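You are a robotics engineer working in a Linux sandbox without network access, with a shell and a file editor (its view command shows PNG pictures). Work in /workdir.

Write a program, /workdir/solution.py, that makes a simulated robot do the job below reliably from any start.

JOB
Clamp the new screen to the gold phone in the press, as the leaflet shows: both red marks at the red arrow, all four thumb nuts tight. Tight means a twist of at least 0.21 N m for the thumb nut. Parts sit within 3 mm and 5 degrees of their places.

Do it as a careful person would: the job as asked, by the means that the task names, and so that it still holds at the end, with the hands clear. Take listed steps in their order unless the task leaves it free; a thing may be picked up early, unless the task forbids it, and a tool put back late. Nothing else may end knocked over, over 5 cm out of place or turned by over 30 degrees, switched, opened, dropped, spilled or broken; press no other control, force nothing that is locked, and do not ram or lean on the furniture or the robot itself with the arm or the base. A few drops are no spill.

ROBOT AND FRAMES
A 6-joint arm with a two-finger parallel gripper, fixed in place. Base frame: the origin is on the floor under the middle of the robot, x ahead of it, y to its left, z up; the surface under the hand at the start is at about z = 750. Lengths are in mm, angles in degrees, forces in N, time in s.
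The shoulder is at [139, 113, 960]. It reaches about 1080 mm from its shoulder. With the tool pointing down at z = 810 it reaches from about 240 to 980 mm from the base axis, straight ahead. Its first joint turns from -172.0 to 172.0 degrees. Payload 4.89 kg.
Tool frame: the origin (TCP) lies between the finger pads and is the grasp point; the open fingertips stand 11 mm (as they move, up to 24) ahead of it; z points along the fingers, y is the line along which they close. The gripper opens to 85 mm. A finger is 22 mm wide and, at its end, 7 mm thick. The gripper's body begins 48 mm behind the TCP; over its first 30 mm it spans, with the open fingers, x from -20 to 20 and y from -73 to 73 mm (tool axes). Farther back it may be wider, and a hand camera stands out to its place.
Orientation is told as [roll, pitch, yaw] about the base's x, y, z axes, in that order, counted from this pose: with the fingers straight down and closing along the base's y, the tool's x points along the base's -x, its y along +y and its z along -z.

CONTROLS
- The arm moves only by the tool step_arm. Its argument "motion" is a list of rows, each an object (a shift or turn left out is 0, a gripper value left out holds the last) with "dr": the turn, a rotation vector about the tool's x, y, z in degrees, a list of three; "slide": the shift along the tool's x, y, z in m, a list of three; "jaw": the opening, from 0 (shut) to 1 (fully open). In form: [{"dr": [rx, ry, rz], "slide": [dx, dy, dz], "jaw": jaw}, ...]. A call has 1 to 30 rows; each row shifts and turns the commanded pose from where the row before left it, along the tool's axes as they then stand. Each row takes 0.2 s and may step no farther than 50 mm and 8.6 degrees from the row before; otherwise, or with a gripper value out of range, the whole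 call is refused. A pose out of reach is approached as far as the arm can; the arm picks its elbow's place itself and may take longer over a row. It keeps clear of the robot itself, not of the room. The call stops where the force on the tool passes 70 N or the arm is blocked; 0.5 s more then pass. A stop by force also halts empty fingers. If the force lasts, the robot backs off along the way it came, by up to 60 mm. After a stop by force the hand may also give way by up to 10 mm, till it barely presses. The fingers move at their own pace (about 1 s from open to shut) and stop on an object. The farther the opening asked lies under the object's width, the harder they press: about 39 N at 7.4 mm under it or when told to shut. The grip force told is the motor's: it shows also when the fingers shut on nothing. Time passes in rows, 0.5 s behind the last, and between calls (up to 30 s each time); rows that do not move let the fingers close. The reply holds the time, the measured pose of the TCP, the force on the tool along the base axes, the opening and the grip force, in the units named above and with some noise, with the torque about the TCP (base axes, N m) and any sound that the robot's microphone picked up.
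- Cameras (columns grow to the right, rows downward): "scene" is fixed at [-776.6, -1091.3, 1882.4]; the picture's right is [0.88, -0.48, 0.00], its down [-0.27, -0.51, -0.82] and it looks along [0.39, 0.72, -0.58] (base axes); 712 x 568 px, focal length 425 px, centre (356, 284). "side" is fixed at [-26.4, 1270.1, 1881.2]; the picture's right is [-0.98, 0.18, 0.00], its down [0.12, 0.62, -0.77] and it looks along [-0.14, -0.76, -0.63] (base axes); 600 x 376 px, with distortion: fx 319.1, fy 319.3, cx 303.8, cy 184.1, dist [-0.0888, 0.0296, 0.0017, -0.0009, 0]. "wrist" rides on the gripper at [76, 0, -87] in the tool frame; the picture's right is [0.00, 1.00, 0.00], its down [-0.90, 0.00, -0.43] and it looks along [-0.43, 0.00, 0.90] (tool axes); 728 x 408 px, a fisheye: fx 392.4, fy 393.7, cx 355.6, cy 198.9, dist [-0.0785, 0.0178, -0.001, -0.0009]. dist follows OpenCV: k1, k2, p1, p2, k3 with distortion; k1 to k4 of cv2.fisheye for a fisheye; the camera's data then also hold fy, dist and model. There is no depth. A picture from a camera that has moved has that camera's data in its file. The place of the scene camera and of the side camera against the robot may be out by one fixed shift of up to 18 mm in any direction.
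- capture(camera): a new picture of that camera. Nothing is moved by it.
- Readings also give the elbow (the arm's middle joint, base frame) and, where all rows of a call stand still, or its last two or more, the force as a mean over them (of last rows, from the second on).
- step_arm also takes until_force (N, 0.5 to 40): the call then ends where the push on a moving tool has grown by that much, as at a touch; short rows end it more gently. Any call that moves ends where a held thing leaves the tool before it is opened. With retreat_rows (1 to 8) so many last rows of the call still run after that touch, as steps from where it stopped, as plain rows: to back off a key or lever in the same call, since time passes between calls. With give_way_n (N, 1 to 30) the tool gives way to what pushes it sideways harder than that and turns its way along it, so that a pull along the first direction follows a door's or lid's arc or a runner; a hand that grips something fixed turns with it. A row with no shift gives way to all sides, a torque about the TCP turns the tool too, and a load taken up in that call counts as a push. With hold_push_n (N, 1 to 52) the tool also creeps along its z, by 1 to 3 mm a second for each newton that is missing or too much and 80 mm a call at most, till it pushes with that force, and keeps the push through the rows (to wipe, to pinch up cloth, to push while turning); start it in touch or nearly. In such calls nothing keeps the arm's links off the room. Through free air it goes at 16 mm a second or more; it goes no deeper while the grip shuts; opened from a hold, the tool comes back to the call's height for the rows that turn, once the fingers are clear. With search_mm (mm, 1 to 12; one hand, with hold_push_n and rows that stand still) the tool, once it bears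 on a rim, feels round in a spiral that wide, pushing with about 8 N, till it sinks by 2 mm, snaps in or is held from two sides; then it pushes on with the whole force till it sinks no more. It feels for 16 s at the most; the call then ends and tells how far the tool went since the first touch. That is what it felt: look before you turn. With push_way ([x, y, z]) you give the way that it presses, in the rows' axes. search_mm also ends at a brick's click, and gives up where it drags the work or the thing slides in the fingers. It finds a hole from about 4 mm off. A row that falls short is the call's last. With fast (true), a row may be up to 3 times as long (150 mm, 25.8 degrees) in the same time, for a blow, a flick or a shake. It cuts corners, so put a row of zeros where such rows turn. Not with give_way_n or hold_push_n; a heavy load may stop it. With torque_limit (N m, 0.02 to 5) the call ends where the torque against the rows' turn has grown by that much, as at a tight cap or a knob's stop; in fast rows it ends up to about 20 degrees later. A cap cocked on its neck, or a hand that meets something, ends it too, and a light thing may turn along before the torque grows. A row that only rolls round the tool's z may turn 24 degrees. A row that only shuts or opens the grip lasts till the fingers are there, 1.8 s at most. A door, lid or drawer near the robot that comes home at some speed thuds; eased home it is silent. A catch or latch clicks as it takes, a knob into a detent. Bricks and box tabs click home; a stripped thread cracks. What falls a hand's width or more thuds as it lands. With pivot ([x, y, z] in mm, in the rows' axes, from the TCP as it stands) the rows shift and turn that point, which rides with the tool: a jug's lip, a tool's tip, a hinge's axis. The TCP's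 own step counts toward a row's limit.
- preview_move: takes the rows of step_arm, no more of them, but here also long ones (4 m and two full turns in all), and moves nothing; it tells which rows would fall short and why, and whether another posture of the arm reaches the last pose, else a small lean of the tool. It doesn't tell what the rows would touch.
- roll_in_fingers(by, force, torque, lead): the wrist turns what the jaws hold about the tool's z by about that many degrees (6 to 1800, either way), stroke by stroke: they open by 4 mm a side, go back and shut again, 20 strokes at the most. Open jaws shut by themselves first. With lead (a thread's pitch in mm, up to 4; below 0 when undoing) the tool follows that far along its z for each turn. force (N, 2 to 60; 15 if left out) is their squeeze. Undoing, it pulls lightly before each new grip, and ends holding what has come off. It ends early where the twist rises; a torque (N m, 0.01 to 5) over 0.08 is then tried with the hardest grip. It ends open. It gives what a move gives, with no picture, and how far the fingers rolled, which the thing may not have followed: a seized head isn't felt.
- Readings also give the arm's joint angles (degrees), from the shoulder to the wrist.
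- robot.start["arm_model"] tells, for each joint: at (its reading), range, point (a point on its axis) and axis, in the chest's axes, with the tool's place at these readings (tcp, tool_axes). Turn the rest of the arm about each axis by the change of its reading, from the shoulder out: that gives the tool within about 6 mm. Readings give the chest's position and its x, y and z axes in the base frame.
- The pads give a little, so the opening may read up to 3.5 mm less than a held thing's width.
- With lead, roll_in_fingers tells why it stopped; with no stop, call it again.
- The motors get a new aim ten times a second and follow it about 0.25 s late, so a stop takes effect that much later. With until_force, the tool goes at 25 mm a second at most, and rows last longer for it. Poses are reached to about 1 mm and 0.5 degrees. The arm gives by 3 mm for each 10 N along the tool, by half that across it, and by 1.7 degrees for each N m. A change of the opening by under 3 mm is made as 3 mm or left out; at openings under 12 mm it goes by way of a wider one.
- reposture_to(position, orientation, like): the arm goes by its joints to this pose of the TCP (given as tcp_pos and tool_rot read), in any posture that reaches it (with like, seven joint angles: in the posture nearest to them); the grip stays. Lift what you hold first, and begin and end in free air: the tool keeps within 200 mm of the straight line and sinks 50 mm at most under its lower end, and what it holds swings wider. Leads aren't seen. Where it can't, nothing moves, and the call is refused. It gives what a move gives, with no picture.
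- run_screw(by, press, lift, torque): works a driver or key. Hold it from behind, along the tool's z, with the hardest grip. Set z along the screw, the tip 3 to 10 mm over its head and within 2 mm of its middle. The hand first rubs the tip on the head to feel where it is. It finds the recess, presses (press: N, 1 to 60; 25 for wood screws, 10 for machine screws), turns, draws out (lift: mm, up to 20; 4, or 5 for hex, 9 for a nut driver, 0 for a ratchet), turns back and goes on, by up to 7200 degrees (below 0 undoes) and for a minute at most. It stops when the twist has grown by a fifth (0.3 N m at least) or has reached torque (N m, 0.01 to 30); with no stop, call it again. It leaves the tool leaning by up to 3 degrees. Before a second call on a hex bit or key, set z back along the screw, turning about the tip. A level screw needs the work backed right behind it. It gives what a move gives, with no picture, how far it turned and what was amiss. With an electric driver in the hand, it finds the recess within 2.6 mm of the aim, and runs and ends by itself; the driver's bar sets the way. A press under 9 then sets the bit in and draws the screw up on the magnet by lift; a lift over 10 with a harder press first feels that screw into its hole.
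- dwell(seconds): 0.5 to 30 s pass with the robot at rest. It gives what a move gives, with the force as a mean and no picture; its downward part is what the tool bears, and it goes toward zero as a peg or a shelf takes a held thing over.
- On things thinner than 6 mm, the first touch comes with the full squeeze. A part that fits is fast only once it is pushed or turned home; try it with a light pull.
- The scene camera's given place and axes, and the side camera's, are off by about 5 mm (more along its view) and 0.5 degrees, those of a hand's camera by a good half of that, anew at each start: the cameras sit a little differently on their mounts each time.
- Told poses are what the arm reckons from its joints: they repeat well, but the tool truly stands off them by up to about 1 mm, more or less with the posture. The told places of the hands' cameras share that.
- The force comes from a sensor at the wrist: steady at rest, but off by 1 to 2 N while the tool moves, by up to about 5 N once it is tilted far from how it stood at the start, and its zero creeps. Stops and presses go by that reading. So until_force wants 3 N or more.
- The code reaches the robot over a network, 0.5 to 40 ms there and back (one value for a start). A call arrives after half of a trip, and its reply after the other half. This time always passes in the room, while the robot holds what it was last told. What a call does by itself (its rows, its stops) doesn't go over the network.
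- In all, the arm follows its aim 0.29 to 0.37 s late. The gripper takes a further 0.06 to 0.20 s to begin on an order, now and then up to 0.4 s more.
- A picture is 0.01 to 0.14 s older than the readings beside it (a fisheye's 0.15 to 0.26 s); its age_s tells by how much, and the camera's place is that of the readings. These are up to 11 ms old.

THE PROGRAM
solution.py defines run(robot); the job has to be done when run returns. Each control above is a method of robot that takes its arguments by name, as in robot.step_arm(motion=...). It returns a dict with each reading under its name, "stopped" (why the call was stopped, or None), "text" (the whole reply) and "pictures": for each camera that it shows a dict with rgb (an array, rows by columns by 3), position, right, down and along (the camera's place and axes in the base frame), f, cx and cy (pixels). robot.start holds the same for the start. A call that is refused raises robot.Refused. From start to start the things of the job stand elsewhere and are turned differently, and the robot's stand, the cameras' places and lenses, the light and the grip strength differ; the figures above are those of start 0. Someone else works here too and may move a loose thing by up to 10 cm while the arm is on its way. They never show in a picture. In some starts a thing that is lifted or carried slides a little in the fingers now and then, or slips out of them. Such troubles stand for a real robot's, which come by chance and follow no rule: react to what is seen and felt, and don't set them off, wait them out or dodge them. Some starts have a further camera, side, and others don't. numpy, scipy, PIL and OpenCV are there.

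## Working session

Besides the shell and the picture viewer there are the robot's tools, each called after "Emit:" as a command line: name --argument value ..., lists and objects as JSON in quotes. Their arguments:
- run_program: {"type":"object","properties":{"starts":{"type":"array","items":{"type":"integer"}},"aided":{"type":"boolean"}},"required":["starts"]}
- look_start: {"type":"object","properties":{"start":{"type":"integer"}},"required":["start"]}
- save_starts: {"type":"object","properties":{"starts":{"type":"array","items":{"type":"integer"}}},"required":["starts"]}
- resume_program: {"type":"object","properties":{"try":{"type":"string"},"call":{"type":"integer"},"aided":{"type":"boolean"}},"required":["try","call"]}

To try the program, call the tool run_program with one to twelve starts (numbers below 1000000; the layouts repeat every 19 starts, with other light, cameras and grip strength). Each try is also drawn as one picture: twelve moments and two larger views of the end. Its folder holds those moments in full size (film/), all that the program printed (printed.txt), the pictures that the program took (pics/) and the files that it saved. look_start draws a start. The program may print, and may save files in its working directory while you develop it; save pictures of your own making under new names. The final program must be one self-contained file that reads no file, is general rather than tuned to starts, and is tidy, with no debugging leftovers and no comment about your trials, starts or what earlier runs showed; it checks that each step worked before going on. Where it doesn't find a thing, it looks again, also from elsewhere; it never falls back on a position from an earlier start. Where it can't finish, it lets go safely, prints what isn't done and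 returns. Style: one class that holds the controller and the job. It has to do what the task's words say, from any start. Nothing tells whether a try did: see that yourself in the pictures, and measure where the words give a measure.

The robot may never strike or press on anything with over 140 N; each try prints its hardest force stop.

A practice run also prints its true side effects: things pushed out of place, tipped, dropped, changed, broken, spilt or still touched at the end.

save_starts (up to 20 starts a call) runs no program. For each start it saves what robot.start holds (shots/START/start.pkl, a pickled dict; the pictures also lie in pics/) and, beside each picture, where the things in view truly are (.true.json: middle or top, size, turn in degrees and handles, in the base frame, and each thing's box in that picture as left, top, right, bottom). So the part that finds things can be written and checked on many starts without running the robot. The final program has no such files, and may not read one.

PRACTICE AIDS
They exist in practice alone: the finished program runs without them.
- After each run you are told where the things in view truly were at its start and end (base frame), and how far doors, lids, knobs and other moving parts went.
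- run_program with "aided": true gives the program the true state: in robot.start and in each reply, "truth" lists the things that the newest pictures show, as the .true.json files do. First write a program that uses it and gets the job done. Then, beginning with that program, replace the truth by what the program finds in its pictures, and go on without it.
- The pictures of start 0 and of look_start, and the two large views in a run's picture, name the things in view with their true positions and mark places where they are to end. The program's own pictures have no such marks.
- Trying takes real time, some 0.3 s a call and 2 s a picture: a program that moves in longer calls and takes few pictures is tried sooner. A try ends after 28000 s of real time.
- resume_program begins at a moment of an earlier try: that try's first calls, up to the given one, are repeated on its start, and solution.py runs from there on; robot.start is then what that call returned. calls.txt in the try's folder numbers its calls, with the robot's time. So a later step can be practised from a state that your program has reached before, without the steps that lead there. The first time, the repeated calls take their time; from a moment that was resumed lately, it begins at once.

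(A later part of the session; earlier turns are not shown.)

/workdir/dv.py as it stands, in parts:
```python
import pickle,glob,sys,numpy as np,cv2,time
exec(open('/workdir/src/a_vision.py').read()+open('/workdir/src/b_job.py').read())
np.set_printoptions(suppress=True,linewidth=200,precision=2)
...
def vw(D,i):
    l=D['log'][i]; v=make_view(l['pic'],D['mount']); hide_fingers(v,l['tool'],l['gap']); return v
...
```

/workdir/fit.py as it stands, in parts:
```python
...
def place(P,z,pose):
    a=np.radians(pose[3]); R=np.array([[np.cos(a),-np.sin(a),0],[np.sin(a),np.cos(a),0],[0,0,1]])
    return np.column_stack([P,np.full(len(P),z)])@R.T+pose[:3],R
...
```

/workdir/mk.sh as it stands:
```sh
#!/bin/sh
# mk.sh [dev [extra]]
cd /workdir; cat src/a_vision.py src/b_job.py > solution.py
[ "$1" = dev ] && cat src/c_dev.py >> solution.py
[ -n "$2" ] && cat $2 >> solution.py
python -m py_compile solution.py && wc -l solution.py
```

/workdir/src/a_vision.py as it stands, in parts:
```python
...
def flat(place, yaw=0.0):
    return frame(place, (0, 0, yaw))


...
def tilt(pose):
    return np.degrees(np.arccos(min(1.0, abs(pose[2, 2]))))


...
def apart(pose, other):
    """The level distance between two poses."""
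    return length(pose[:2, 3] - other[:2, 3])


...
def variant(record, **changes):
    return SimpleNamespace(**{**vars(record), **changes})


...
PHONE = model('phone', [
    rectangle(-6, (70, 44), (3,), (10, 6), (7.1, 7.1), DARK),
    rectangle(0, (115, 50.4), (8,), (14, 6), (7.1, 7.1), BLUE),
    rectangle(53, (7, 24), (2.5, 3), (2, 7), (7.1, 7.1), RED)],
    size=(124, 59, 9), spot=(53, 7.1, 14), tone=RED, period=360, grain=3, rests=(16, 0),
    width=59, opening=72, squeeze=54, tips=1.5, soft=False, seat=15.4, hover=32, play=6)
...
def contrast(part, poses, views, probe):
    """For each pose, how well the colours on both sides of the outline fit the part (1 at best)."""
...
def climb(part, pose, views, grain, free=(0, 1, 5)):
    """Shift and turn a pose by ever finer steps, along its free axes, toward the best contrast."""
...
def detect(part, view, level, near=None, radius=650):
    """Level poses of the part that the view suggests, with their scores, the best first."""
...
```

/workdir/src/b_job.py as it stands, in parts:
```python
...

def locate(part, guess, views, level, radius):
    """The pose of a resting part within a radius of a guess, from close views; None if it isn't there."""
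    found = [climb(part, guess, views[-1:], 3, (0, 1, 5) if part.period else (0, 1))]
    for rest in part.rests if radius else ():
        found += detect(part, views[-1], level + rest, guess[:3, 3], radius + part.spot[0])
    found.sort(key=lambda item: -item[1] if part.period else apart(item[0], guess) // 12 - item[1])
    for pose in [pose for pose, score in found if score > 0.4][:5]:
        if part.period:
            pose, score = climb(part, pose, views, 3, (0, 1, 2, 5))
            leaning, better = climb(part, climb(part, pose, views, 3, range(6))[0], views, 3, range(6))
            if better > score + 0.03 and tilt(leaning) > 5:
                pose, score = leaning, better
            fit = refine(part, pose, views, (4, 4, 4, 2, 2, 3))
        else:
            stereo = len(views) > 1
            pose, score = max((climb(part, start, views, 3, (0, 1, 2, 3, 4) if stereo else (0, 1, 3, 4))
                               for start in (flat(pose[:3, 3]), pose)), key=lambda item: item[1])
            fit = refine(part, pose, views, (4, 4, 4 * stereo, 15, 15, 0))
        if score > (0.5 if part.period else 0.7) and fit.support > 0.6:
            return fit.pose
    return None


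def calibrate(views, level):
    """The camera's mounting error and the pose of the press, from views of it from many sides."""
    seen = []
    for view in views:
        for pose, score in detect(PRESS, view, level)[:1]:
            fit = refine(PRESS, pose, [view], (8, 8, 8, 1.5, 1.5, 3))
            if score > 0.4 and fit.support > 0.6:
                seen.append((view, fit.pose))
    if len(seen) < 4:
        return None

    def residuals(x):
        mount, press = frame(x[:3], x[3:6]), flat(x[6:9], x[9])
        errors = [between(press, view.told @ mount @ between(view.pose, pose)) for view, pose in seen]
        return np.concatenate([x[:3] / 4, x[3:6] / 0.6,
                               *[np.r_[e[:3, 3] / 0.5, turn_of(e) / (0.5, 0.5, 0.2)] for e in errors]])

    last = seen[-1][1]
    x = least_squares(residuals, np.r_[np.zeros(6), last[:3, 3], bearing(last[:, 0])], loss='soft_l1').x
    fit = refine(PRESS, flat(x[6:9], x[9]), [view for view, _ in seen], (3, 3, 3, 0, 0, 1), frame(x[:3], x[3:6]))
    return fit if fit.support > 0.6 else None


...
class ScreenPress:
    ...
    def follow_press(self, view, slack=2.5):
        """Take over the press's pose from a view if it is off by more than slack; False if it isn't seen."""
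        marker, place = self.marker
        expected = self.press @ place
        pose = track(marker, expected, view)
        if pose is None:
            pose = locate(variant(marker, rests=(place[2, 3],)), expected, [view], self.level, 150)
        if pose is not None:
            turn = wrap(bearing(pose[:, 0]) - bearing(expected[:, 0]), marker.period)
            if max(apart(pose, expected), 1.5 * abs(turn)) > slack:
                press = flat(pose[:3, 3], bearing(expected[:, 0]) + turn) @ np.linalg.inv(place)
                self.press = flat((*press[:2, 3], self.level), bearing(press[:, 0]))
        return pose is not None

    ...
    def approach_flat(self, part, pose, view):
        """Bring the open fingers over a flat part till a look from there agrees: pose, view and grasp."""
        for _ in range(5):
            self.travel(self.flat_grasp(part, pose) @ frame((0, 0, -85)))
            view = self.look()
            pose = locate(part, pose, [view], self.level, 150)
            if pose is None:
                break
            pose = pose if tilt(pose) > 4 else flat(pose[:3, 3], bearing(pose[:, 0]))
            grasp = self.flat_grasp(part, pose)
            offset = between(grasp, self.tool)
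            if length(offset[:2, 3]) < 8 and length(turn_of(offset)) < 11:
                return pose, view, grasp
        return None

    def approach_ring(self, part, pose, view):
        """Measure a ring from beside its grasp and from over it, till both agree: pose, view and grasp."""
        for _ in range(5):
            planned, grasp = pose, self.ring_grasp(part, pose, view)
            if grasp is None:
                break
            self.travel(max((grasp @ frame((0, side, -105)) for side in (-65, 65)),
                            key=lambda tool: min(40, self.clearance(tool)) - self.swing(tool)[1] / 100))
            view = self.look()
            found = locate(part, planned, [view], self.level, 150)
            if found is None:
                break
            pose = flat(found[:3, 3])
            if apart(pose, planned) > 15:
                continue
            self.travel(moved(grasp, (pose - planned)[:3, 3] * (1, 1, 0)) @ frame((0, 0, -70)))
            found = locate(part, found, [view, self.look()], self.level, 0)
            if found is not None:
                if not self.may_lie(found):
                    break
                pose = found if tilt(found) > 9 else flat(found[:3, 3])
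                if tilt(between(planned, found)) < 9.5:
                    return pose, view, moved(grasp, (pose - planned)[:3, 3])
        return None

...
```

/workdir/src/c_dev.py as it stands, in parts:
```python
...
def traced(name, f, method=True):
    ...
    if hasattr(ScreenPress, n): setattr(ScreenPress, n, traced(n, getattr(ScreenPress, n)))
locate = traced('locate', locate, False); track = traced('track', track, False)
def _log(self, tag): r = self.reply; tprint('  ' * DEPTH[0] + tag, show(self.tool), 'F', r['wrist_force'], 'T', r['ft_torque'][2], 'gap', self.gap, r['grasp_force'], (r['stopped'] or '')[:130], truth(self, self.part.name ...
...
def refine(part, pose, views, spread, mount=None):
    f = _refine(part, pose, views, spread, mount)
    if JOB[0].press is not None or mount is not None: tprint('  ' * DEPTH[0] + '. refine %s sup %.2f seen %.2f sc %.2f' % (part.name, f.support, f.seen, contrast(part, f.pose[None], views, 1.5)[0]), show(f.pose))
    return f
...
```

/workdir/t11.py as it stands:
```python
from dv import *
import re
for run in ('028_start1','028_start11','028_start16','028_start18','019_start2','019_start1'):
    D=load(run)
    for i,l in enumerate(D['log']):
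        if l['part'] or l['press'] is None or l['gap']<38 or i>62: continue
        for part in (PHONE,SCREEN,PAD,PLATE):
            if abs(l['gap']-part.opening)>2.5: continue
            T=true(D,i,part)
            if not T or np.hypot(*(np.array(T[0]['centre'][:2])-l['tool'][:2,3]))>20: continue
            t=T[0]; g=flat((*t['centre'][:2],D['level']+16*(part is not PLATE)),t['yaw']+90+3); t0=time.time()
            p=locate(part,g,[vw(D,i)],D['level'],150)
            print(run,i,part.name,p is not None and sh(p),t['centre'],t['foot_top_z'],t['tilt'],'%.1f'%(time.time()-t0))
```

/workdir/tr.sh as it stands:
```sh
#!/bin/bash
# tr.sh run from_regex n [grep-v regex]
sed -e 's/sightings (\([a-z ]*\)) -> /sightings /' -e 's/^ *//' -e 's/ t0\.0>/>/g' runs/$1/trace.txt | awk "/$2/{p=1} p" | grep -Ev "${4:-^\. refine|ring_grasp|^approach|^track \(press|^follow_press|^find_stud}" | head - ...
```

```bash
cd /workdir && W=190 ./tr.sh 028_start11 'fit_flat .screen' 32 '^track \(press|^follow|approach|refine press '; python dv.py 028_start11 2 1 23 24 35 36;  W=190 ./tr.sh 028_start16 'fit_flat .screen' 32 'follow|approach|refine press ' | tail -18 | head -9
```

```text
> fit_flat (screen) t=114
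> fetch (screen ()) t=114
sightings ((P<494.9 -122.9 764.9 y-8.2> view2)) 
. refine screen sup 0.86 seen 1.00 sc 0.84 P<497.7 -123.2 762.7 y-8.3 t2.4>
locate  -> P<497.7 -123.2 762.7 y-8.3 t2.4> TRUE[[495.0, -121.0] z[766.0, 769.0] y-8 t0] #23
feel (T<497.7 -123.2 781.9 y-8.3>) -> True T<498.5 -123.0 782.5 y-8.4 t0.1> F[-0.3, 0.0, 0.4]
. refine screen sup 0.89 seen 0.86 sc 0.76 P<494.2 -122.7 840.6 y-8.4 t0.1>
check_grip  -> True gap 54.4 f17 grip [ 3.68  0.12 16.35] [ 0.11 -0.04  0.02] at P<494.2 -122.7 840.6 y-8.4 t0.1> TRUE[[495.0, -122.0] z[841.0, 844.0] y-8 t0] #24
take  -> True 
> lay () t=138
. refine screen sup 0.82 seen 0.86 sc 0.80 P<573.5 -237.8 849.8 y-0.3 t0.3>
check_grip  -> True gap 54.4 f18 grip [ 3.68  0.12 16.35] [ 0.11 -0.04  0.02] at P<573.1 -237.8 850.4 y-0.2 t0.1> TRUE[[574.0, -237.0] z[851.0, 854.0] y0 t0] #25
> set_down (P<571.9 -346.1 771.4 y-0.2>) t=141
. refine screen sup 0.82 seen 0.86 sc 0.77 P<572.4 -345.9 783.7 y-0.2 t0.2>
check_grip  -> True gap 54.4 f17 grip [ 3.68  0.12 16.35] [ 0.11 -0.04  0.02] at P<572.4 -346.0 783.9 y-0.2> TRUE[[573.0, -345.0] z[784.0, 787.0] y0 t0] #26
feel (T<575.6 -346.2 782.8 y-0.2 t0.1> 3) -> False T<576.1 -346.1 795.3 y-0.2 t0.1> F[0.3, -0.1, 0.6]TRUE[[573.0, -345.0] z[779.0, 782.0] y0 t0]
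set_down (P<571.9 -346.1 771.4 y-0.2>) -> False T<576.1 -346.1 795.3 y-0.2 t0.1> F[0.3, -0.1, 0.6]TRUE[[573.0, -345.0] z[779.0, 782.0] y0 t0]
. refine screen sup 0.85 seen 0.86 sc 0.80 P<572.4 -237.1 849.9 y-0.3 t0.4>
check_grip  -> True gap 54.4 f18 grip [ 3.68  0.12 16.35] [ 0.11 -0.04  0.02] at P<572.0 -237.1 850.4 y-0.2> TRUE[[573.0, -236.0] z[851.0, 854.0] y0 t0] #27
> set_down (P<571.9 -346.1 771.4 y-0.2>) t=149
. refine screen sup 0.80 seen 0.86 sc 0.77 P<572.4 -345.6 784.8 y-0.2 t0.2>
check_grip  -> True gap 54.4 f17 grip [ 3.68  0.12 16.35] [ 0.11 -0.04  0.02] at P<572.3 -345.4 785.0 y-0.2> TRUE[[573.0, -344.0] z[785.0, 788.0] y0 t0] #28
feel (T<575.6 -346.2 782.8 y-0.2 t0.1> 3) -> False T<576.1 -345.8 795.2 y-0.2 t0.1> F[-0.4, -0.2, 0.5]TRUE[[573.0, -345.0] z[779.0, 782.0] y0 t0]
set_down (P<571.9 -346.1 771.4 y-0.2>) -> False T<576.1 -345.8 795.2 y-0.2 t0.1> F[-0.4, -0.2, 0.5]TRUE[[573.0, -345.0] z[779.0, 782.0] y0 t0]
. refine screen sup 0.83 seen 0.86 sc 0.81 P<572.9 -237.9 849.8 y-0.3 t0.1>
check_grip  -> True gap 54.4 f17 grip [ 3.68  0.12 16.35] [ 0.11 -0.04  0.02] at P<572.4 -237.9 850.4 y-0.2 t0.3> TRUE[[573.0, -237.0] z[851.0, 854.0] y0 t0] #29
> set_down (P<571.9 -346.1 771.4 y-0.2>) t=158
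. refine screen sup 0.78 seen 0.86 sc 0.77 P<572.3 -345.9 784.6 y-0.2 t0.3>
check_grip  -> True gap 54.4 f17 grip [ 3.68  0.12 16.35] [ 0.11 -0.04  0.02] at P<572.3 -346.1 784.9 y-0.2 t0.2> TRUE[[573.0, -345.0] z[785.0, 788.0] y0 t0] #30
feel (T<575.6 -346.2 782.8 y-0.2 t0.1> 3) -> False T<576.1 -345.9 795.4 y-0.2 t0.3> F[-0.3, 0.2, 0.3]TRUE[[573.0, -345.0] z[779.0, 782.0] y0 t0]
set_down (P<571.9 -346.1 771.4 y-0.2>) -> False T<576.1 -345.9 795.4 y-0.2 t0.3> F[-0.3, 0.2, 0.3]TRUE[[573.0, -345.0] z[779.0, 782.0] y0 t0]
. refine screen sup 0.80 seen 0.86 sc 0.82 P<572.8 -237.7 850.3 y-0.3 t0.2>
. refine screen sup 0.82 seen 0.89 sc 0.67 P<398.8 -180.1 786.5 y100.4 t0.1>
check_grip  -> True gap 54.9 f19 grip [-0.8   0.16 19.96] [-0.04  0.2  -0.12] at P<398.4 -179.3 785.9 y100.5 t0.1> TRUE[[398.0, -181.0] z[786.0, 789.0] y100 t0] #30
feel (T<399.5 -180.2 787.4 y100.8 t0.2> 3) -> False T<398.9 -180.0 795.4 y100.6 t0.2> F[-0.7, 0.7, 1.7]TRUE[[398.0, -181.0] z[775.0, 779.0] y100 t0]
set_down (P<399.2 -179.4 772.4 y100.7>) -> True T<398.9 -180.0 795.4 y100.6 t0.2> F[-0.7, 0.7, 1.7]TRUE[[398.0, -181.0] z[775.0, 779.0] y100 t0]
track (press P<398.9 -179.5 749.9 y100.7> view31) -> P<398.8 -179.4 750.7 y100.8 t0.1> TRUE[[398.0, -180.0] z[750.0, 811.0] y101 t0] #31
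. refine screen sup 0.84 seen 1.00 sc 0.71 P<398.9 -179.6 772.7 y100.8 t0.1>
track (screen P<399.1 -179.2 772.4 y100.7> view31) -> P<398.9 -179.6 772.7 y100.8 t0.1> TRUE[[398.0, -180.0] z[773.0, 776.0] y101 t0] #31
> fit_flat (foam pad) t=179
> fetch (foam pad ()) t=179
```

View /workdir/v/a.png

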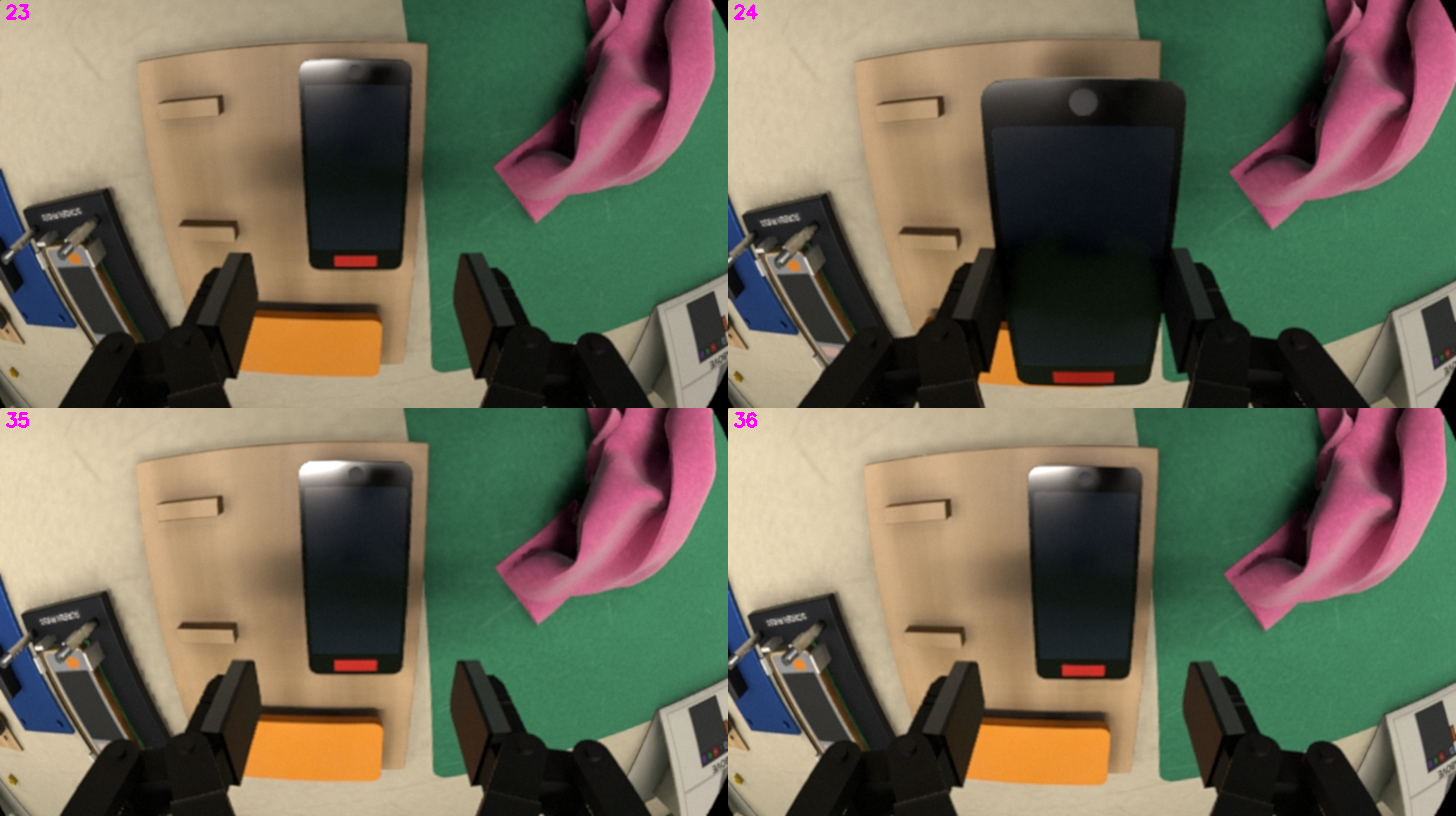

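```bash
cd /workdir && python - <<'E'
s=open('src/b_job.py').read()
i=s.index("def locate("); j=s.index("def calibrate(")
s=s[:i]+'''def candidates(part, guess, view, level, radius):
    """Level poses of a resting part within a radius of a guess, the likeliest first."""
    found = [climb(part, guess, [view], 3, (0, 1, 5) if part.period else (0, 1))]
    for rest in part.rests if radius else ():
        found += detect(part, view, level + rest, guess[:3, 3], radius + part.spot[0])
    found.sort(key=lambda item: -item[1] if part.period else apart(item[0], guess) // 12 - item[1])
    return [pose for pose, score in found if score > 0.4][:5]


def locate_flat(part, guess, view, level):
    """The pose of a flat part near a guess: lying level if that fits, else leaning; None if it isn't there."""
    poses = candidates(part, guess, view, level, 150)
    for pose in poses:
        fit = refine(part, pose, [view], (4, 4, 0.8, 0.4, 0.4, 3))
        if fit.support > 0.7 and contrast(part, fit.pose[None], [view], 1.5)[0] > 0.5:
            return fit.pose
    for pose in poses:
        for free in ((0, 1, 2, 5), range(6), range(6)):
            pose, score = climb(part, pose, [view], 3, free)
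        fit = refine(part, pose, [view], (4, 4, 4, 2, 2, 3))
        if fit.support > 0.6 and score > 0.5:
            return fit.pose
    return None


def locate_ring(part, guess, views, level, radius):
    """The pose of a buffer or nut within a radius of a guess, from one or two views; None if it isn't there."""
    stereo = len(views) > 1
    for pose in candidates(part, guess, views[-1], level, radius):
        pose, score = max((climb(part, start, views, 3, (0, 1, 2, 3, 4) if stereo else (0, 1, 3, 4))
                           for start in (flat(pose[:3, 3]), pose)), key=lambda item: item[1])
        fit = refine(part, pose, views, (4, 4, 4 * stereo, 15, 15, 0))
        if fit.support > 0.6 and score > 0.7:
            return fit.pose
    return None


'''+s[j:]
def rep(old,new):
    global s
    assert s.count(old)>=1,old
    s=s.replace(old,new)
rep("locate(variant(marker, rests=(place[2, 3],)), expected, [view], self.level, 150)","locate_flat(variant(marker, rests=(place[2, 3],)), expected, view, self.level)")
rep("locate(part, pose, [view], self.level, 150)","locate_flat(part, pose, view, self.level)")
rep("found = locate(part","found = locate_ring(part")
open('src/b_job.py','w').write(s)
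d=open('src/c_dev.py').read()
d=d.replace("locate = traced('locate', locate, False);","locate_flat = traced('locate', locate_flat, False); locate_ring = traced('locate', locate_ring, False);")
open('src/c_dev.py','w').write(d)
t=open('t11.py').read().replace("locate(part,g,[vw(D,i)],D['level'],150)","locate_flat(part,g,vw(D,i),D['level'])").replace("t['centre'],t['foot_top_z'],t['tilt'],","t['centre'][:2],t['foot_top_z'],t['tilt'],'L%.1f'%D['level'],").replace("t=T[0];","t=T[0]\n            if t['foot_top_z'][0]>770 or (part is PHONE and i>27) or i in (35,44,45,59,60) and run=='028_start1': continue\n           ")
open('t11.py','w').write(t)
E
python t11.py
```

```text
028_start1 18 phone P<462.4 -114.9 765.3 y2.4 t0.2> [462.0, -115.0] [766.0, 775.0] 0 L749.3 0.5
028_start1 22 phone P<589.6 -248.4 765.3 y-10.6 t0.1> [589.0, -249.0] [766.0, 775.0] 0 L749.3 0.6
028_start1 23 screen P<458.6 -24.5 765.7 y2.4 t0.1> [459.0, -25.0] [766.0, 769.0] 0 L749.3 0.5
028_start1 24 screen P<458.2 -24.6 765.6 y2.4 t0.4> [459.0, -25.0] [766.0, 769.0] 0 L749.3 0.4
028_start1 29 foam pad P<585.9 -64.4 764.3 y92.4 t0.7> [585.0, -65.0] [766.0, 774.0] 0 L749.3 0.1
028_start1 32 foam pad P<606.6 -148.5 750.1 y174.2 t0.6> [605.0, -149.0] [750.0, 769.0] 9 L749.3 0.1
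028_start1 34 foam pad P<607.1 -148.3 750.4 y174.1 t0.7> [605.0, -149.0] [750.0, 769.0] 9 L749.3 0.1
028_start1 36 foam pad P<606.9 -148.4 750.4 y-5.8 t0.7> [605.0, -149.0] [750.0, 769.0] 8 L749.3 0.1
028_start1 43 foam pad P<606.7 -148.6 750.4 y-5.8 t0.8> [605.0, -149.0] [750.0, 769.0] 9 L749.3 0.1
028_start1 58 foam pad P<607.0 -148.8 750.2 y174.6 t0.8> [605.0, -150.0] [750.0, 769.0] 9 L749.3 0.1
028_start11 18 phone P<481.2 -211.9 765.8 y-8.4 t0.1> [482.0, -211.0] [766.0, 775.0] 0 L748.9 0.5
028_start11 22 phone P<571.7 -346.1 765.6 y-0.2 t0.3> [573.0, -345.0] [766.0, 775.0] 0 L748.9 0.6
028_start11 23 screen P<494.6 -122.8 765.0 y-8.4 t0.1> [495.0, -121.0] [766.0, 769.0] 0 L748.9 0.5
028_start11 35 screen P<495.8 -123.2 765.1 y-8.5 t0.1> [497.0, -122.0] [766.0, 769.0] 0 L748.9 0.5
028_start11 36 screen P<496.4 -123.3 765.1 y-8.5 t0.1> [497.0, -122.0] [766.0, 769.0] 0 L748.9 0.5
028_start11 41 foam pad P<611.8 -185.5 764.9 y81.6 t0.5> [612.0, -184.0] [766.0, 774.0] 0 L748.9 0.1
028_start11 46 pressure plate P<529.8 -476.4 749.7 y1.9 t0.3> [531.0, -475.0] [750.0, 778.0] 0 L748.9 0.1
028_start16 22 phone P<577.3 -153.4 764.9 y3.3 t0.2> [577.0, -154.0] [766.0, 775.0] 0 L749.9 0.6
028_start16 26 phone P<399.2 -179.3 765.6 y100.7 t0.1> [398.0, -180.0] [766.0, 775.0] 0 L749.9 0.2
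028_start16 27 screen P<572.3 -63.2 766.3 y3.3 t0.3> [572.0, -64.0] [766.0, 769.0] 0 L749.9 0.4
028_start16 32 foam pad P<699.9 -101.4 765.8 y93.3 t0.3> [699.0, -101.0] [766.0, 774.0] 0 L749.9 0.1
028_start16 38 pressure plate P<585.0 -314.6 749.6 y122.0 t0.1> [584.0, -315.0] [750.0, 778.0] 0 L749.9 0.1
028_start18 18 phone P<450.8 -85.7 767.0 y-12.1 t0.3> [451.0, -86.0] [766.0, 775.0] 0 L750.8 0.5
028_start18 22 phone P<587.4 -240.9 767.5 y-8.3 t0.1> [588.0, -241.0] [766.0, 775.0] 0 L750.8 0.5
028_start18 23 screen P<470.8 2.2 765.8 y-12.1 t0.9> [470.0, 2.0] [766.0, 769.0] 0 L750.8 0.5
028_start18 28 foam pad P<582.8 -67.5 767.1 y77.8 t0.1> [582.0, -68.0] [766.0, 774.0] 0 L750.8 0.1
028_start18 30 foam pad P<582.0 -67.6 766.9 y77.6 t0.3> [582.0, -67.0] [766.0, 774.0] 0 L750.8 0.1
028_start18 35 pressure plate P<560.1 -401.9 750.8 y-0.2 t0.3> [560.0, -402.0] [750.0, 778.0] 0 L750.8 0.1
019_start2 18 phone P<509.2 113.2 765.8 y-5.4 t0.2> [510.0, 114.0] [766.0, 775.0] 0 L749.3 0.4
019_start2 22 phone P<585.2 -74.2 765.4 y88.3 t0.0> [585.0, -73.0] [766.0, 775.0] 0 L749.3 0.4
019_start2 23 screen P<518.1 203.2 765.1 y-5.4 t0.1> [518.0, 204.0] [766.0, 769.0] 0 L749.3 0.5
019_start2 28 foam pad P<638.4 146.2 765.1 y84.6 t0.4> [638.0, 147.0] [766.0, 774.0] 0 L749.3 0.1
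019_start2 34 pressure plate P<342.0 -161.4 749.3 y-131.6 t0.1> [342.0, -161.0] [750.0, 778.0] 0 L749.3 0.1
019_start1 18 phone P<462.5 -114.6 765.7 y2.4 t0.3> [462.0, -115.0] [766.0, 775.0] 0 L749.2 0.5
019_start1 22 phone P<589.6 -248.8 765.5 y-10.5 t0.2> [589.0, -249.0] [766.0, 775.0] 0 L749.2 0.7
019_start1 23 screen P<459.4 -24.5 765.2 y2.4 t0.4> [459.0, -25.0] [766.0, 769.0] 0 L749.2 0.4
019_start1 28 foam pad P<585.7 -64.9 765.0 y92.4 t0.4> [585.0, -65.0] [766.0, 774.0] 0 L749.2 0.1
019_start1 33 pressure plate P<558.8 -389.5 748.8 y1.6 t0.3> [558.0, -390.0] [750.0, 778.0] 0 L749.2 0.1
```

```bash
cd /workdir && python - <<'E'
s=open('src/b_job.py').read()
i=s.index("def locate_flat("); j=s.index("def locate_ring(")
s=s[:i]+'''def locate_flat(part, guess, view, level):
    """The pose of a flat part near a guess, lying level unless it clearly leans; None if it isn't there."""
    for pose in candidates(part, guess, view, level, 150):
        lying = refine(part, pose, [view], (4, 4, 0.8, 0.4, 0.4, 3))
        for free in ((0, 1, 2, 5), range(6), range(6)):
            pose, score = climb(part, pose, [view], 3, free)
        leaning = refine(part, pose, [view], (4, 4, 4, 2, 2, 3))
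        fit = leaning if leaning.support > lying.support + 0.15 * (tilt(leaning.pose) < 5) else lying
        if fit.support > 0.6 and score > 0.5:
            return fit.pose
    return None


'''+s[j:]
open('src/b_job.py','w').write(s)
E
python t11.py | cut -c1-100 | awk 'NR<18 || /screen/'
```

```text
028_start1 18 phone P<462.4 -114.9 765.3 y2.4 t0.2> [462.0, -115.0] [766.0, 775.0] 0 L749.3 0.9
028_start1 22 phone P<589.6 -248.4 765.3 y-10.6 t0.1> [589.0, -249.0] [766.0, 775.0] 0 L749.3 0.7
028_start1 23 screen P<458.6 -24.5 765.7 y2.4 t0.1> [459.0, -25.0] [766.0, 769.0] 0 L749.3 0.6
028_start1 24 screen P<458.2 -24.6 765.6 y2.4 t0.4> [459.0, -25.0] [766.0, 769.0] 0 L749.3 0.6
028_start1 29 foam pad P<585.9 -64.4 764.3 y92.4 t0.7> [585.0, -65.0] [766.0, 774.0] 0 L749.3 0.2
028_start1 32 foam pad P<606.1 -147.9 754.4 y174.1 t8.5> [605.0, -149.0] [750.0, 769.0] 9 L749.3 0.2
028_start1 34 foam pad P<606.4 -147.7 754.2 y174.1 t8.4> [605.0, -149.0] [750.0, 769.0] 9 L749.3 0.2
028_start1 36 foam pad P<606.3 -147.9 754.2 y-5.8 t8.2> [605.0, -149.0] [750.0, 769.0] 8 L749.3 0.2
028_start1 43 foam pad P<606.2 -148.1 754.2 y-5.7 t8.4> [605.0, -149.0] [750.0, 769.0] 9 L749.3 0.2
028_start1 58 foam pad P<606.3 -148.2 754.0 y174.7 t8.4> [605.0, -150.0] [750.0, 769.0] 9 L749.3 0.3
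028_start11 18 phone P<481.2 -211.9 765.8 y-8.4 t0.1> [482.0, -211.0] [766.0, 775.0] 0 L748.9 0.6
028_start11 22 phone P<571.7 -346.1 765.6 y-0.2 t0.3> [573.0, -345.0] [766.0, 775.0] 0 L748.9 0.7
028_start11 23 screen P<494.6 -122.8 765.0 y-8.4 t0.1> [495.0, -121.0] [766.0, 769.0] 0 L748.9 0.6
028_start11 35 screen P<495.8 -123.2 765.1 y-8.5 t0.1> [497.0, -122.0] [766.0, 769.0] 0 L748.9 0.6
028_start11 36 screen P<496.4 -123.3 765.1 y-8.5 t0.1> [497.0, -122.0] [766.0, 769.0] 0 L748.9 0.6
028_start11 41 foam pad P<611.8 -185.5 764.9 y81.6 t0.5> [612.0, -184.0] [766.0, 774.0] 0 L748.9 0.2
028_start11 46 pressure plate P<529.8 -476.4 749.7 y1.9 t0.3> [531.0, -475.0] [750.0, 778.0] 0 L748.
028_start16 27 screen P<572.3 -63.2 766.3 y3.3 t0.3> [572.0, -64.0] [766.0, 769.0] 0 L749.9 0.8
028_start18 23 screen P<470.8 2.2 765.8 y-12.1 t0.9> [470.0, 2.0] [766.0, 769.0] 0 L750.8 0.6
019_start2 23 screen P<518.1 203.2 765.1 y-5.4 t0.1> [518.0, 204.0] [766.0, 769.0] 0 L749.3 0.6
019_start1 23 screen P<459.4 -24.5 765.2 y2.4 t0.4> [459.0, -25.0] [766.0, 769.0] 0 L749.2 0.6
```

```bash
cd /workdir && ./mk.sh dev
```

```text
1219 solution.py
```

Emit:
run_program --starts '[0,3,4,5,6,7,8,9]' --aided true

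```text
start 0: the program ran to its end; ended at 1591 s after 1213 calls; force stops 0; side effects: none; picture: runs/029_start0/film.png
truly, at the start (base frame, mm): press base middle [605.0, -148.0, 781.0], turned -82.0 degrees; gold phone body middle [557.0, -7.0, 770.0], turned -85.0 degrees; new screen middle [549.0, 83.0, 767.0], turned -85.0 degrees; orange foam pad middle [677.0, 48.0, 770.0], turned 5.0 degrees; blue pressure plate middle [595.0, -302.0, 764.0], turned -90.0 degrees; yellow buffer middle [615.0, -394.0, 762.0], turned -26.0 degrees; yellow buffer middle [427.0, -110.0, 756.0], turned 132.0 degrees; yellow buffer middle [408.0, -249.0, 756.0], turned 0.0 degrees; thumb nut middle [511.0, -421.0, 763.0], turned 89.0 degrees; thumb nut middle [573.0, -454.0, 763.0], turned -90.0 degrees; thumb nut middle [630.0, -454.0, 763.0], turned -90.0 degrees; thumb nut middle [833.0, -491.0, 757.0], turned -172.0 degrees; ribbed plywood board middle [600.0, 42.0, 758.0], turned -85.0 degrees; plywood peg board middle [601.0, -427.0, 755.0], turned -90.0 degrees
truly, at the end (base frame, mm): press base middle [602.0, -146.0, 781.0], turned -81.0 degrees; gold phone body middle [603.0, -146.0, 770.0], turned -81.0 degrees; new screen middle [602.0, -145.0, 774.0], turned -81.0 degrees; orange foam pad middle [602.0, -146.0, 779.0], turned 99.0 degrees; blue pressure plate middle [603.0, -146.0, 797.0], turned -80.0 degrees; yellow buffer middle [680.0, -175.0, 795.0], turned 94.0 degrees; yellow buffer middle [667.0, -93.0, 795.0], turned -119.0 degrees; thumb nut middle [680.0, -175.0, 809.0], turned -31.0 degrees; thumb nut middle [538.0, -198.0, 809.0], turned 4.0 degrees; thumb nut middle [667.0, -94.0, 809.0], turned -160.0 degrees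; thumb nut middle [525.0, -117.0, 809.0], turned -57.0 degrees; ribbed plywood board middle [600.0, 42.0, 758.0], turned -85.0 degrees; plywood peg board middle [601.0, -427.0, 755.0], turned -90.0 degrees; press leaflet middle [886.0, -220.0, 883.0], turned -92.0 degrees; pink cloth middle [495.0, 258.0, 772.0], its own corners [[453.0, 358.0, 751.0], [455.0, 272.0, 751.0], [557.0, 158.0, 751.0], [561.0, 288.0, 751.0]], 24% lying open
END t=1591 real=2023 cpu=96

start 3: the program ran to its end; ended at 1681 s after 1252 calls; force stops 0; side effects: none; picture: runs/029_start3/film.png
truly, at the start (base frame, mm): press base middle [665.0, -345.0, 781.0], turned -88.0 degrees; gold phone body middle [539.0, -193.0, 770.0], turned -83.0 degrees; new screen middle [528.0, -103.0, 767.0], turned -83.0 degrees; orange foam pad middle [658.0, -132.0, 770.0], turned 7.0 degrees; blue pressure plate middle [626.0, -490.0, 764.0], turned -86.0 degrees; yellow buffer middle [543.0, -328.0, 756.0], turned 175.0 degrees; yellow buffer middle [437.0, -395.0, 756.0], turned 167.0 degrees; yellow buffer middle [624.0, -615.0, 762.0], turned 28.0 degrees; yellow buffer middle [468.0, -358.0, 756.0], turned -177.0 degrees; thumb nut middle [338.0, -599.0, 757.0], turned 153.0 degrees; thumb nut middle [452.0, -555.0, 757.0], turned 180.0 degrees; thumb nut middle [680.0, -654.0, 763.0], turned -90.0 degrees; thumb nut middle [720.0, -582.0, 763.0], turned -122.0 degrees
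truly, at the end (base frame, mm): press base middle [665.0, -346.0, 781.0], turned -89.0 degrees; gold phone body middle [665.0, -345.0, 770.0], turned -89.0 degrees; new screen middle [665.0, -345.0, 774.0], turned -89.0 degrees; orange foam pad middle [665.0, -346.0, 779.0], turned 91.0 degrees; blue pressure plate middle [665.0, -346.0, 797.0], turned -89.0 degrees; yellow buffer middle [737.0, -386.0, 795.0], turned -104.0 degrees; yellow buffer middle [736.0, -304.0, 795.0], turned 94.0 degrees; thumb nut middle [736.0, -303.0, 809.0], turned 65.0 degrees; thumb nut middle [593.0, -388.0, 809.0], turned -100.0 degrees; thumb nut middle [737.0, -385.0, 809.0], turned 92.0 degrees; thumb nut middle [592.0, -306.0, 809.0], turned -114.0 degrees; ribbed plywood board middle [581.0, -142.0, 758.0], turned -83.0 degrees; press leaflet middle [882.0, -475.0, 883.0], turned -87.0 degrees; plywood peg board middle [651.0, -627.0, 755.0], turned -90.0 degrees; pink cloth middle [545.0, 58.0, 772.0], its own corners [[503.0, 158.0, 751.0], [505.0, 72.0, 751.0], [607.0, -42.0, 751.0], [611.0, 88.0, 751.0]], 24% lying open
END t=1681 real=2237 cpu=93

start 4: the program ran to its end; ended at 1005 s after 684 calls; force stops 0; side effects: none; picture: runs/029_start4/film.png
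truly, at the start (base frame, mm): press base middle [593.0, -291.0, 781.0], turned -81.0 degrees; gold phone body middle [525.0, -168.0, 770.0], turned -89.0 degrees; new screen middle [524.0, -78.0, 767.0], turned -89.0 degrees; orange foam pad middle [650.0, -121.0, 770.0], turned 1.0 degrees; blue pressure plate middle [584.0, -433.0, 764.0], turned -90.0 degrees; yellow buffer middle [374.0, -451.0, 756.0], turned -44.0 degrees; yellow buffer middle [382.0, -295.0, 756.0], turned 141.0 degrees; yellow buffer middle [406.0, -357.0, 756.0], turned -171.0 degrees; yellow buffer middle [453.0, -370.0, 756.0], turned 124.0 degrees; thumb nut middle [461.0, -541.0, 763.0], turned -23.0 degrees; thumb nut middle [501.0, -590.0, 763.0], turned -90.0 degrees; thumb nut middle [611.0, -612.0, 763.0], turned 90.0 degrees; thumb nut middle [770.0, -605.0, 757.0], turned -175.0 degrees; ribbed plywood board middle [572.0, -122.0, 758.0], turned -89.0 degrees; pink cloth middle [445.0, 108.0, 772.0], its own corners [[403.0, 208.0, 751.0], [405.0, 122.0, 751.0], [507.0, 8.0, 751.0], [511.0, 138.0, 751.0]], 24% lying open
truly, at the end (base frame, mm): press base middle [593.0, -289.0, 781.0], turned -79.0 degrees; gold phone body middle [593.0, -290.0, 770.0], turned -80.0 degrees; new screen middle [593.0, -290.0, 774.0], turned -79.0 degrees; orange foam pad middle [593.0, -289.0, 780.0], turned 101.0 degrees; blue pressure plate middle [592.0, -289.0, 797.0], turned -79.0 degrees; thumb nut middle [671.0, -316.0, 809.0], turned 31.0 degrees; thumb nut middle [656.0, -236.0, 809.0], turned 19.0 degrees; thumb nut middle [530.0, -343.0, 809.0], turned 1.0 degrees; thumb nut middle [613.0, -448.0, 763.0], turned 136.0 degrees; caddy leaflet middle [767.0, 410.0, 883.0], turned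 -90.0 degrees
Not done: no thumb nut could be found and taken up.
END t=1005 real=1226 cpu=92

start 5: the program ran to its end; ended at 1583 s after 732 calls; force stops 0; side effects: none; picture: runs/029_start5/film.png
truly, at the start (base frame, mm): press base middle [565.0, -179.0, 781.0], turned 91.0 degrees; gold phone body middle [565.0, -45.0, 770.0], turned -99.0 degrees; new screen middle [578.0, 44.0, 767.0], turned -99.0 degrees; orange foam pad middle [695.0, -20.0, 770.0], turned -9.0 degrees; blue pressure plate middle [647.0, -354.0, 764.0], turned -91.0 degrees; yellow buffer middle [456.0, -310.0, 756.0], turned -169.0 degrees; yellow buffer middle [515.0, -366.0, 756.0], turned 75.0 degrees; yellow buffer middle [706.0, -145.0, 756.0], turned 92.0 degrees; yellow buffer middle [444.0, -477.0, 756.0], turned -78.0 degrees; thumb nut middle [378.0, -341.0, 757.0], turned -117.0 degrees; thumb nut middle [587.0, -447.0, 764.0], turned 108.0 degrees; thumb nut middle [630.0, -504.0, 763.0], turned -90.0 degrees; thumb nut middle [659.0, -456.0, 763.0], turned 12.0 degrees; ribbed plywood board middle [618.0, -8.0, 758.0], turned -99.0 degrees; pink cloth middle [495.0, 208.0, 772.0], its own corners [[453.0, 308.0, 751.0], [455.0, 222.0, 751.0], [557.0, 108.0, 751.0], [561.0, 238.0, 751.0]], 24% lying open
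truly, at the end (base frame, mm): press base middle [566.0, -182.0, 781.0], turned 89.0 degrees; gold phone body middle [565.0, -182.0, 770.0], turned 89.0 degrees; new screen middle [564.0, -201.0, 779.0], turned 89.0 degrees; orange foam pad middle [563.0, -199.0, 784.0], turned 89.0 degrees; blue pressure plate middle [565.0, -180.0, 799.0], turned -91.0 degrees; yellow buffer middle [638.0, -142.0, 792.0], turned 75.0 degrees; yellow buffer middle [494.0, -139.0, 792.0], turned 102.0 degrees; yellow buffer middle [493.0, -221.0, 804.0], turned 141.0 degrees; yellow buffer middle [648.0, -355.0, 756.0], turned -143.0 degrees; thumb nut middle [378.0, -341.0, 757.0], turned -117.0 degrees; thumb nut middle [587.0, -447.0, 764.0], turned 108.0 degrees; thumb nut middle [630.0, -504.0, 763.0], turned -90.0 degrees; thumb nut middle [659.0, -456.0, 763.0], turned 12.0 degrees; plywood peg board middle [601.0, -477.0, 755.0], turned -90.0 degrees; press leaflet middle [871.0, -339.0, 883.0], turned -95.0 degrees; shield can middle [617.0, -593.0, 764.0], turned -92.0 degrees
Not done: buffer 4 is not on its stud.
END t=1583 real=2672 cpu=83

start 6: the program ran to its end; ended at 1788 s after 1373 calls; force stops 0; side effects: none; picture: runs/029_start6/film.png
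truly, at the start (base frame, mm): press base middle [540.0, -342.0, 781.0], turned -100.0 degrees; gold phone body middle [507.0, -199.0, 770.0], turned -97.0 degrees; new screen middle [518.0, -110.0, 767.0], turned -97.0 degrees; orange foam pad middle [636.0, -169.0, 770.0], turned -7.0 degrees; blue pressure plate middle [569.0, -481.0, 764.0], turned -90.0 degrees; yellow buffer middle [374.0, -758.0, 756.0], turned 106.0 degrees; yellow buffer middle [419.0, -445.0, 756.0], turned 35.0 degrees; yellow buffer middle [368.0, -678.0, 756.0], turned 160.0 degrees; yellow buffer middle [694.0, -404.0, 756.0], turned 88.0 degrees; thumb nut middle [488.0, -630.0, 763.0], turned -90.0 degrees; thumb nut middle [545.0, -630.0, 763.0], turned -90.0 degrees; thumb nut middle [625.0, -608.0, 763.0], turned -132.0 degrees; thumb nut middle [731.0, -686.0, 757.0], turned 100.0 degrees; ribbed plywood board middle [559.0, -160.0, 758.0], turned -97.0 degrees; pink cloth middle [445.0, 58.0, 772.0], its own corners [[403.0, 158.0, 751.0], [405.0, 72.0, 751.0], [507.0, -42.0, 751.0], [511.0, 88.0, 751.0]], 24% lying open
truly, at the end (base frame, mm): press base middle [539.0, -341.0, 781.0], turned -100.0 degrees; gold phone body middle [540.0, -341.0, 770.0], turned -100.0 degrees; new screen middle [540.0, -341.0, 774.0], turned -100.0 degrees; orange foam pad middle [538.0, -341.0, 779.0], turned 79.0 degrees; blue pressure plate middle [539.0, -341.0, 797.0], turned -101.0 degrees; yellow buffer middle [476.0, -287.0, 795.0], turned 146.0 degrees; yellow buffer middle [602.0, -394.0, 795.0], turned -87.0 degrees; yellow buffer middle [617.0, -314.0, 795.0], turned -51.0 degrees; thumb nut middle [461.0, -368.0, 809.0], turned -58.0 degrees; thumb nut middle [617.0, -313.0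, 809.0], turned 120.0 degrees; thumb nut middle [603.0, -394.0, 809.0], turned 101.0 degrees; thumb nut middle [475.0, -288.0, 809.0], turned 29.0 degrees; ribbed plywood board middle [559.0, -160.0, 758.0], turned -97.0 degrees; plywood peg board middle [573.0, -603.0, 755.0], turned -90.0 degrees; press leaflet middle [826.0, -421.0, 883.0], turned -92.0 degrees; pink cloth middle [445.0, 58.0, 772.0], its own corners [[403.0, 158.0, 751.0], [405.0, 72.0, 751.0], [507.0, -42.0, 751.0], [511.0, 88.0, 751.0]], 24% lying open
END t=1788 real=2338 cpu=96

start 7: the program ran to its end; ended at 545 s after 393 calls; force stops 0; side effects: none; picture: runs/029_start7/film.png
truly, at the start (base frame, mm): press base middle [640.0, -248.0, 781.0], turned -92.0 degrees; gold phone body middle [505.0, -93.0, 770.0], turned -97.0 degrees; new screen middle [516.0, -4.0, 767.0], turned -97.0 degrees; orange foam pad middle [635.0, -64.0, 770.0], turned -7.0 degrees; blue pressure plate middle [390.0, -254.0, 764.0], turned 79.0 degrees; yellow buffer middle [682.0, -438.0, 756.0], turned 155.0 degrees; yellow buffer middle [681.0, -344.0, 756.0], turned -65.0 degrees; yellow buffer middle [782.0, -563.0, 756.0], turned 147.0 degrees; yellow buffer middle [435.0, -493.0, 756.0], turned -109.0 degrees; thumb nut middle [492.0, -393.0, 757.0], turned 132.0 degrees; thumb nut middle [573.0, -554.0, 763.0], turned -90.0 degrees; thumb nut middle [641.0, -550.0, 764.0], turned -117.0 degrees; thumb nut middle [671.0, -494.0, 763.0], turned -91.0 degrees; plywood peg board middle [601.0, -527.0, 755.0], turned -90.0 degrees
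truly, at the end (base frame, mm): press base middle [640.0, -248.0, 781.0], turned -92.0 degrees; gold phone body middle [641.0, -248.0, 770.0], turned -92.0 degrees; new screen middle [641.0, -248.0, 774.0], turned -92.0 degrees; orange foam pad middle [640.0, -247.0, 779.0], turned 88.0 degrees; blue pressure plate middle [640.0, -248.0, 797.0], turned 88.0 degrees; yellow buffer middle [550.0, -441.0, 758.0], turned -25.0 degrees; thumb nut middle [492.0, -393.0, 757.0], turned 132.0 degrees; thumb nut middle [573.0, -554.0, 763.0], turned -90.0 degrees; thumb nut middle [641.0, -550.0, 764.0], turned -117.0 degrees; thumb nut middle [671.0, -494.0, 763.0], turned -91.0 degrees; caddy leaflet middle [817.0, 460.0, 883.0], turned -90.0 degrees; pink cloth middle [495.0, 158.0, 772.0], its own corners [[453.0, 258.0, 751.0], [455.0, 172.0, 751.0], [557.0, 58.0, 751.0], [561.0, 188.0, 751.0]], 24% lying open; grey cleaning caddy middle [466.0, 469.0, 766.0], turned -90.0 degrees; blue screen spray middle [553.0, 650.0, 802.0], turned -90.0 degrees
Not done: no buffer could be found and taken up.
END t=545 real=675 cpu=79

start 8: the program ran to its end; ended at 1624 s after 1209 calls; force stops 0; side effects: none; picture: runs/029_start8/film.png
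truly, at the start (base frame, mm): press base middle [479.0, -233.0, 781.0], turned -90.0 degrees; gold phone body middle [540.0, -105.0, 770.0], turned -82.0 degrees; new screen middle [528.0, -16.0, 767.0], turned -82.0 degrees; orange foam pad middle [658.0, -43.0, 770.0], turned 8.0 degrees; blue pressure plate middle [549.0, -369.0, 764.0], turned -95.0 degrees; yellow buffer middle [419.0, -357.0, 756.0], turned 50.0 degrees; yellow buffer middle [759.0, -509.0, 756.0], turned 100.0 degrees; yellow buffer middle [429.0, -455.0, 756.0], turned 84.0 degrees; yellow buffer middle [372.0, -406.0, 756.0], turned 95.0 degrees; thumb nut middle [531.0, -543.0, 763.0], turned -87.0 degrees; thumb nut middle [588.0, -539.0, 763.0], turned -87.0 degrees; thumb nut middle [688.0, -493.0, 763.0], turned -129.0 degrees; thumb nut middle [837.0, -552.0, 757.0], turned -83.0 degrees; sim reader middle [561.0, -641.0, 765.0], turned -92.0 degrees; plywood peg board middle [614.0, -511.0, 755.0], turned -87.0 degrees
truly, at the end (base frame, mm): press base middle [478.0, -232.0, 781.0], turned -90.0 degrees; gold phone body middle [478.0, -232.0, 770.0], turned -90.0 degrees; new screen middle [477.0, -231.0, 774.0], turned -91.0 degrees; orange foam pad middle [478.0, -232.0, 779.0], turned 89.0 degrees; blue pressure plate middle [478.0, -232.0, 797.0], turned -91.0 degrees; yellow buffer middle [549.0, -274.0, 795.0], turned -36.0 degrees; thumb nut middle [406.0, -273.0, 809.0], turned -7.0 degrees; thumb nut middle [551.0, -192.0, 809.0], turned 148.0 degrees; thumb nut middle [550.0, -274.0, 809.0], turned -4.0 degrees; thumb nut middle [407.0, -191.0, 809.0], turned -143.0 degrees; ribbed plywood board middle [581.0, -54.0, 758.0], turned -82.0 degrees; pink cloth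 middle [495.0, 158.0, 772.0], its own corners [[453.0, 258.0, 751.0], [455.0, 172.0, 751.0], [557.0, 58.0, 751.0], [561.0, 188.0, 751.0]], 24% lying open; plywood peg board middle [614.0, -511.0, 755.0], turned -87.0 degrees
END t=1624 real=2131 cpu=95

start 9: the program ran to its end; ended at 1630 s after 1246 calls; force stops 0; side effects: none; picture: runs/029_start9/film.png
truly, at the start (base frame, mm): press base middle [342.0, 575.0, 781.0], turned -1.0 degrees; gold phone body middle [205.0, 464.0, 770.0], turned -2.0 degrees; new screen middle [115.0, 466.0, 767.0], turned -2.0 degrees; orange foam pad middle [163.0, 590.0, 770.0], turned 88.0 degrees; blue pressure plate middle [479.0, 554.0, 764.0], turned -3.0 degrees; yellow buffer middle [635.0, 535.0, 762.0], turned 132.0 degrees; yellow buffer middle [597.0, 497.0, 762.0], turned -44.0 degrees; yellow buffer middle [444.0, 402.0, 756.0], turned -95.0 degrees; yellow buffer middle [518.0, 309.0, 756.0], turned -170.0 degrees; thumb nut middle [715.0, 418.0, 757.0], turned 119.0 degrees; thumb nut middle [659.0, 489.0, 763.0], turned -105.0 degrees; thumb nut middle [641.0, 577.0, 763.0], turned 1.0 degrees; thumb nut middle [534.0, 689.0, 757.0], turned 86.0 degrees; ribbed plywood board middle [161.0, 512.0, 758.0], turned -2.0 degrees; pink cloth middle [-58.0, 445.0, 772.0], its own corners [[-158.0, 403.0, 751.0], [-72.0, 405.0, 751.0], [42.0, 507.0, 751.0], [-87.0, 511.0, 751.0]], 24% lying open; press leaflet middle [386.0, 846.0, 883.0], turned -4.0 degrees
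truly, at the end (base frame, mm): press base middle [341.0, 574.0, 781.0], turned -2.0 degrees; gold phone body middle [341.0, 574.0, 770.0], turned -1.0 degrees; new screen middle [341.0, 573.0, 774.0], turned -1.0 degrees; orange foam pad middle [341.0, 574.0, 779.0], turned 179.0 degrees; blue pressure plate middle [341.0, 574.0, 797.0], turned -1.0 degrees; yellow buffer middle [384.0, 645.0, 795.0], turned -45.0 degrees; yellow buffer middle [302.0, 647.0, 795.0], turned -177.0 degrees; thumb nut middle [380.0, 501.0, 809.0], turned -167.0 degrees; thumb nut middle [302.0, 647.0, 809.0], turned 105.0 degrees; thumb nut middle [384.0, 645.0, 809.0], turned -138.0 degrees; thumb nut middle [298.0, 503.0, 809.0], turned 62.0 degrees; ribbed plywood board middle [161.0, 512.0, 758.0], turned -2.0 degrees; press leaflet middle [386.0, 846.0, 883.0], turned -4.0 degrees; plywood peg board middle [614.0, 548.0, 755.0], turned 1.0 degrees; pink cloth middle [-58.0, 445.0, 772.0], its own corners [[-158.0, 403.0, 751.0], [-72.0, 405.0, 751.0], [42.0, 507.0, 751.0], [-87.0, 511.0, 751.0]], 24% lying open
END t=1630 real=2168 cpu=93
```

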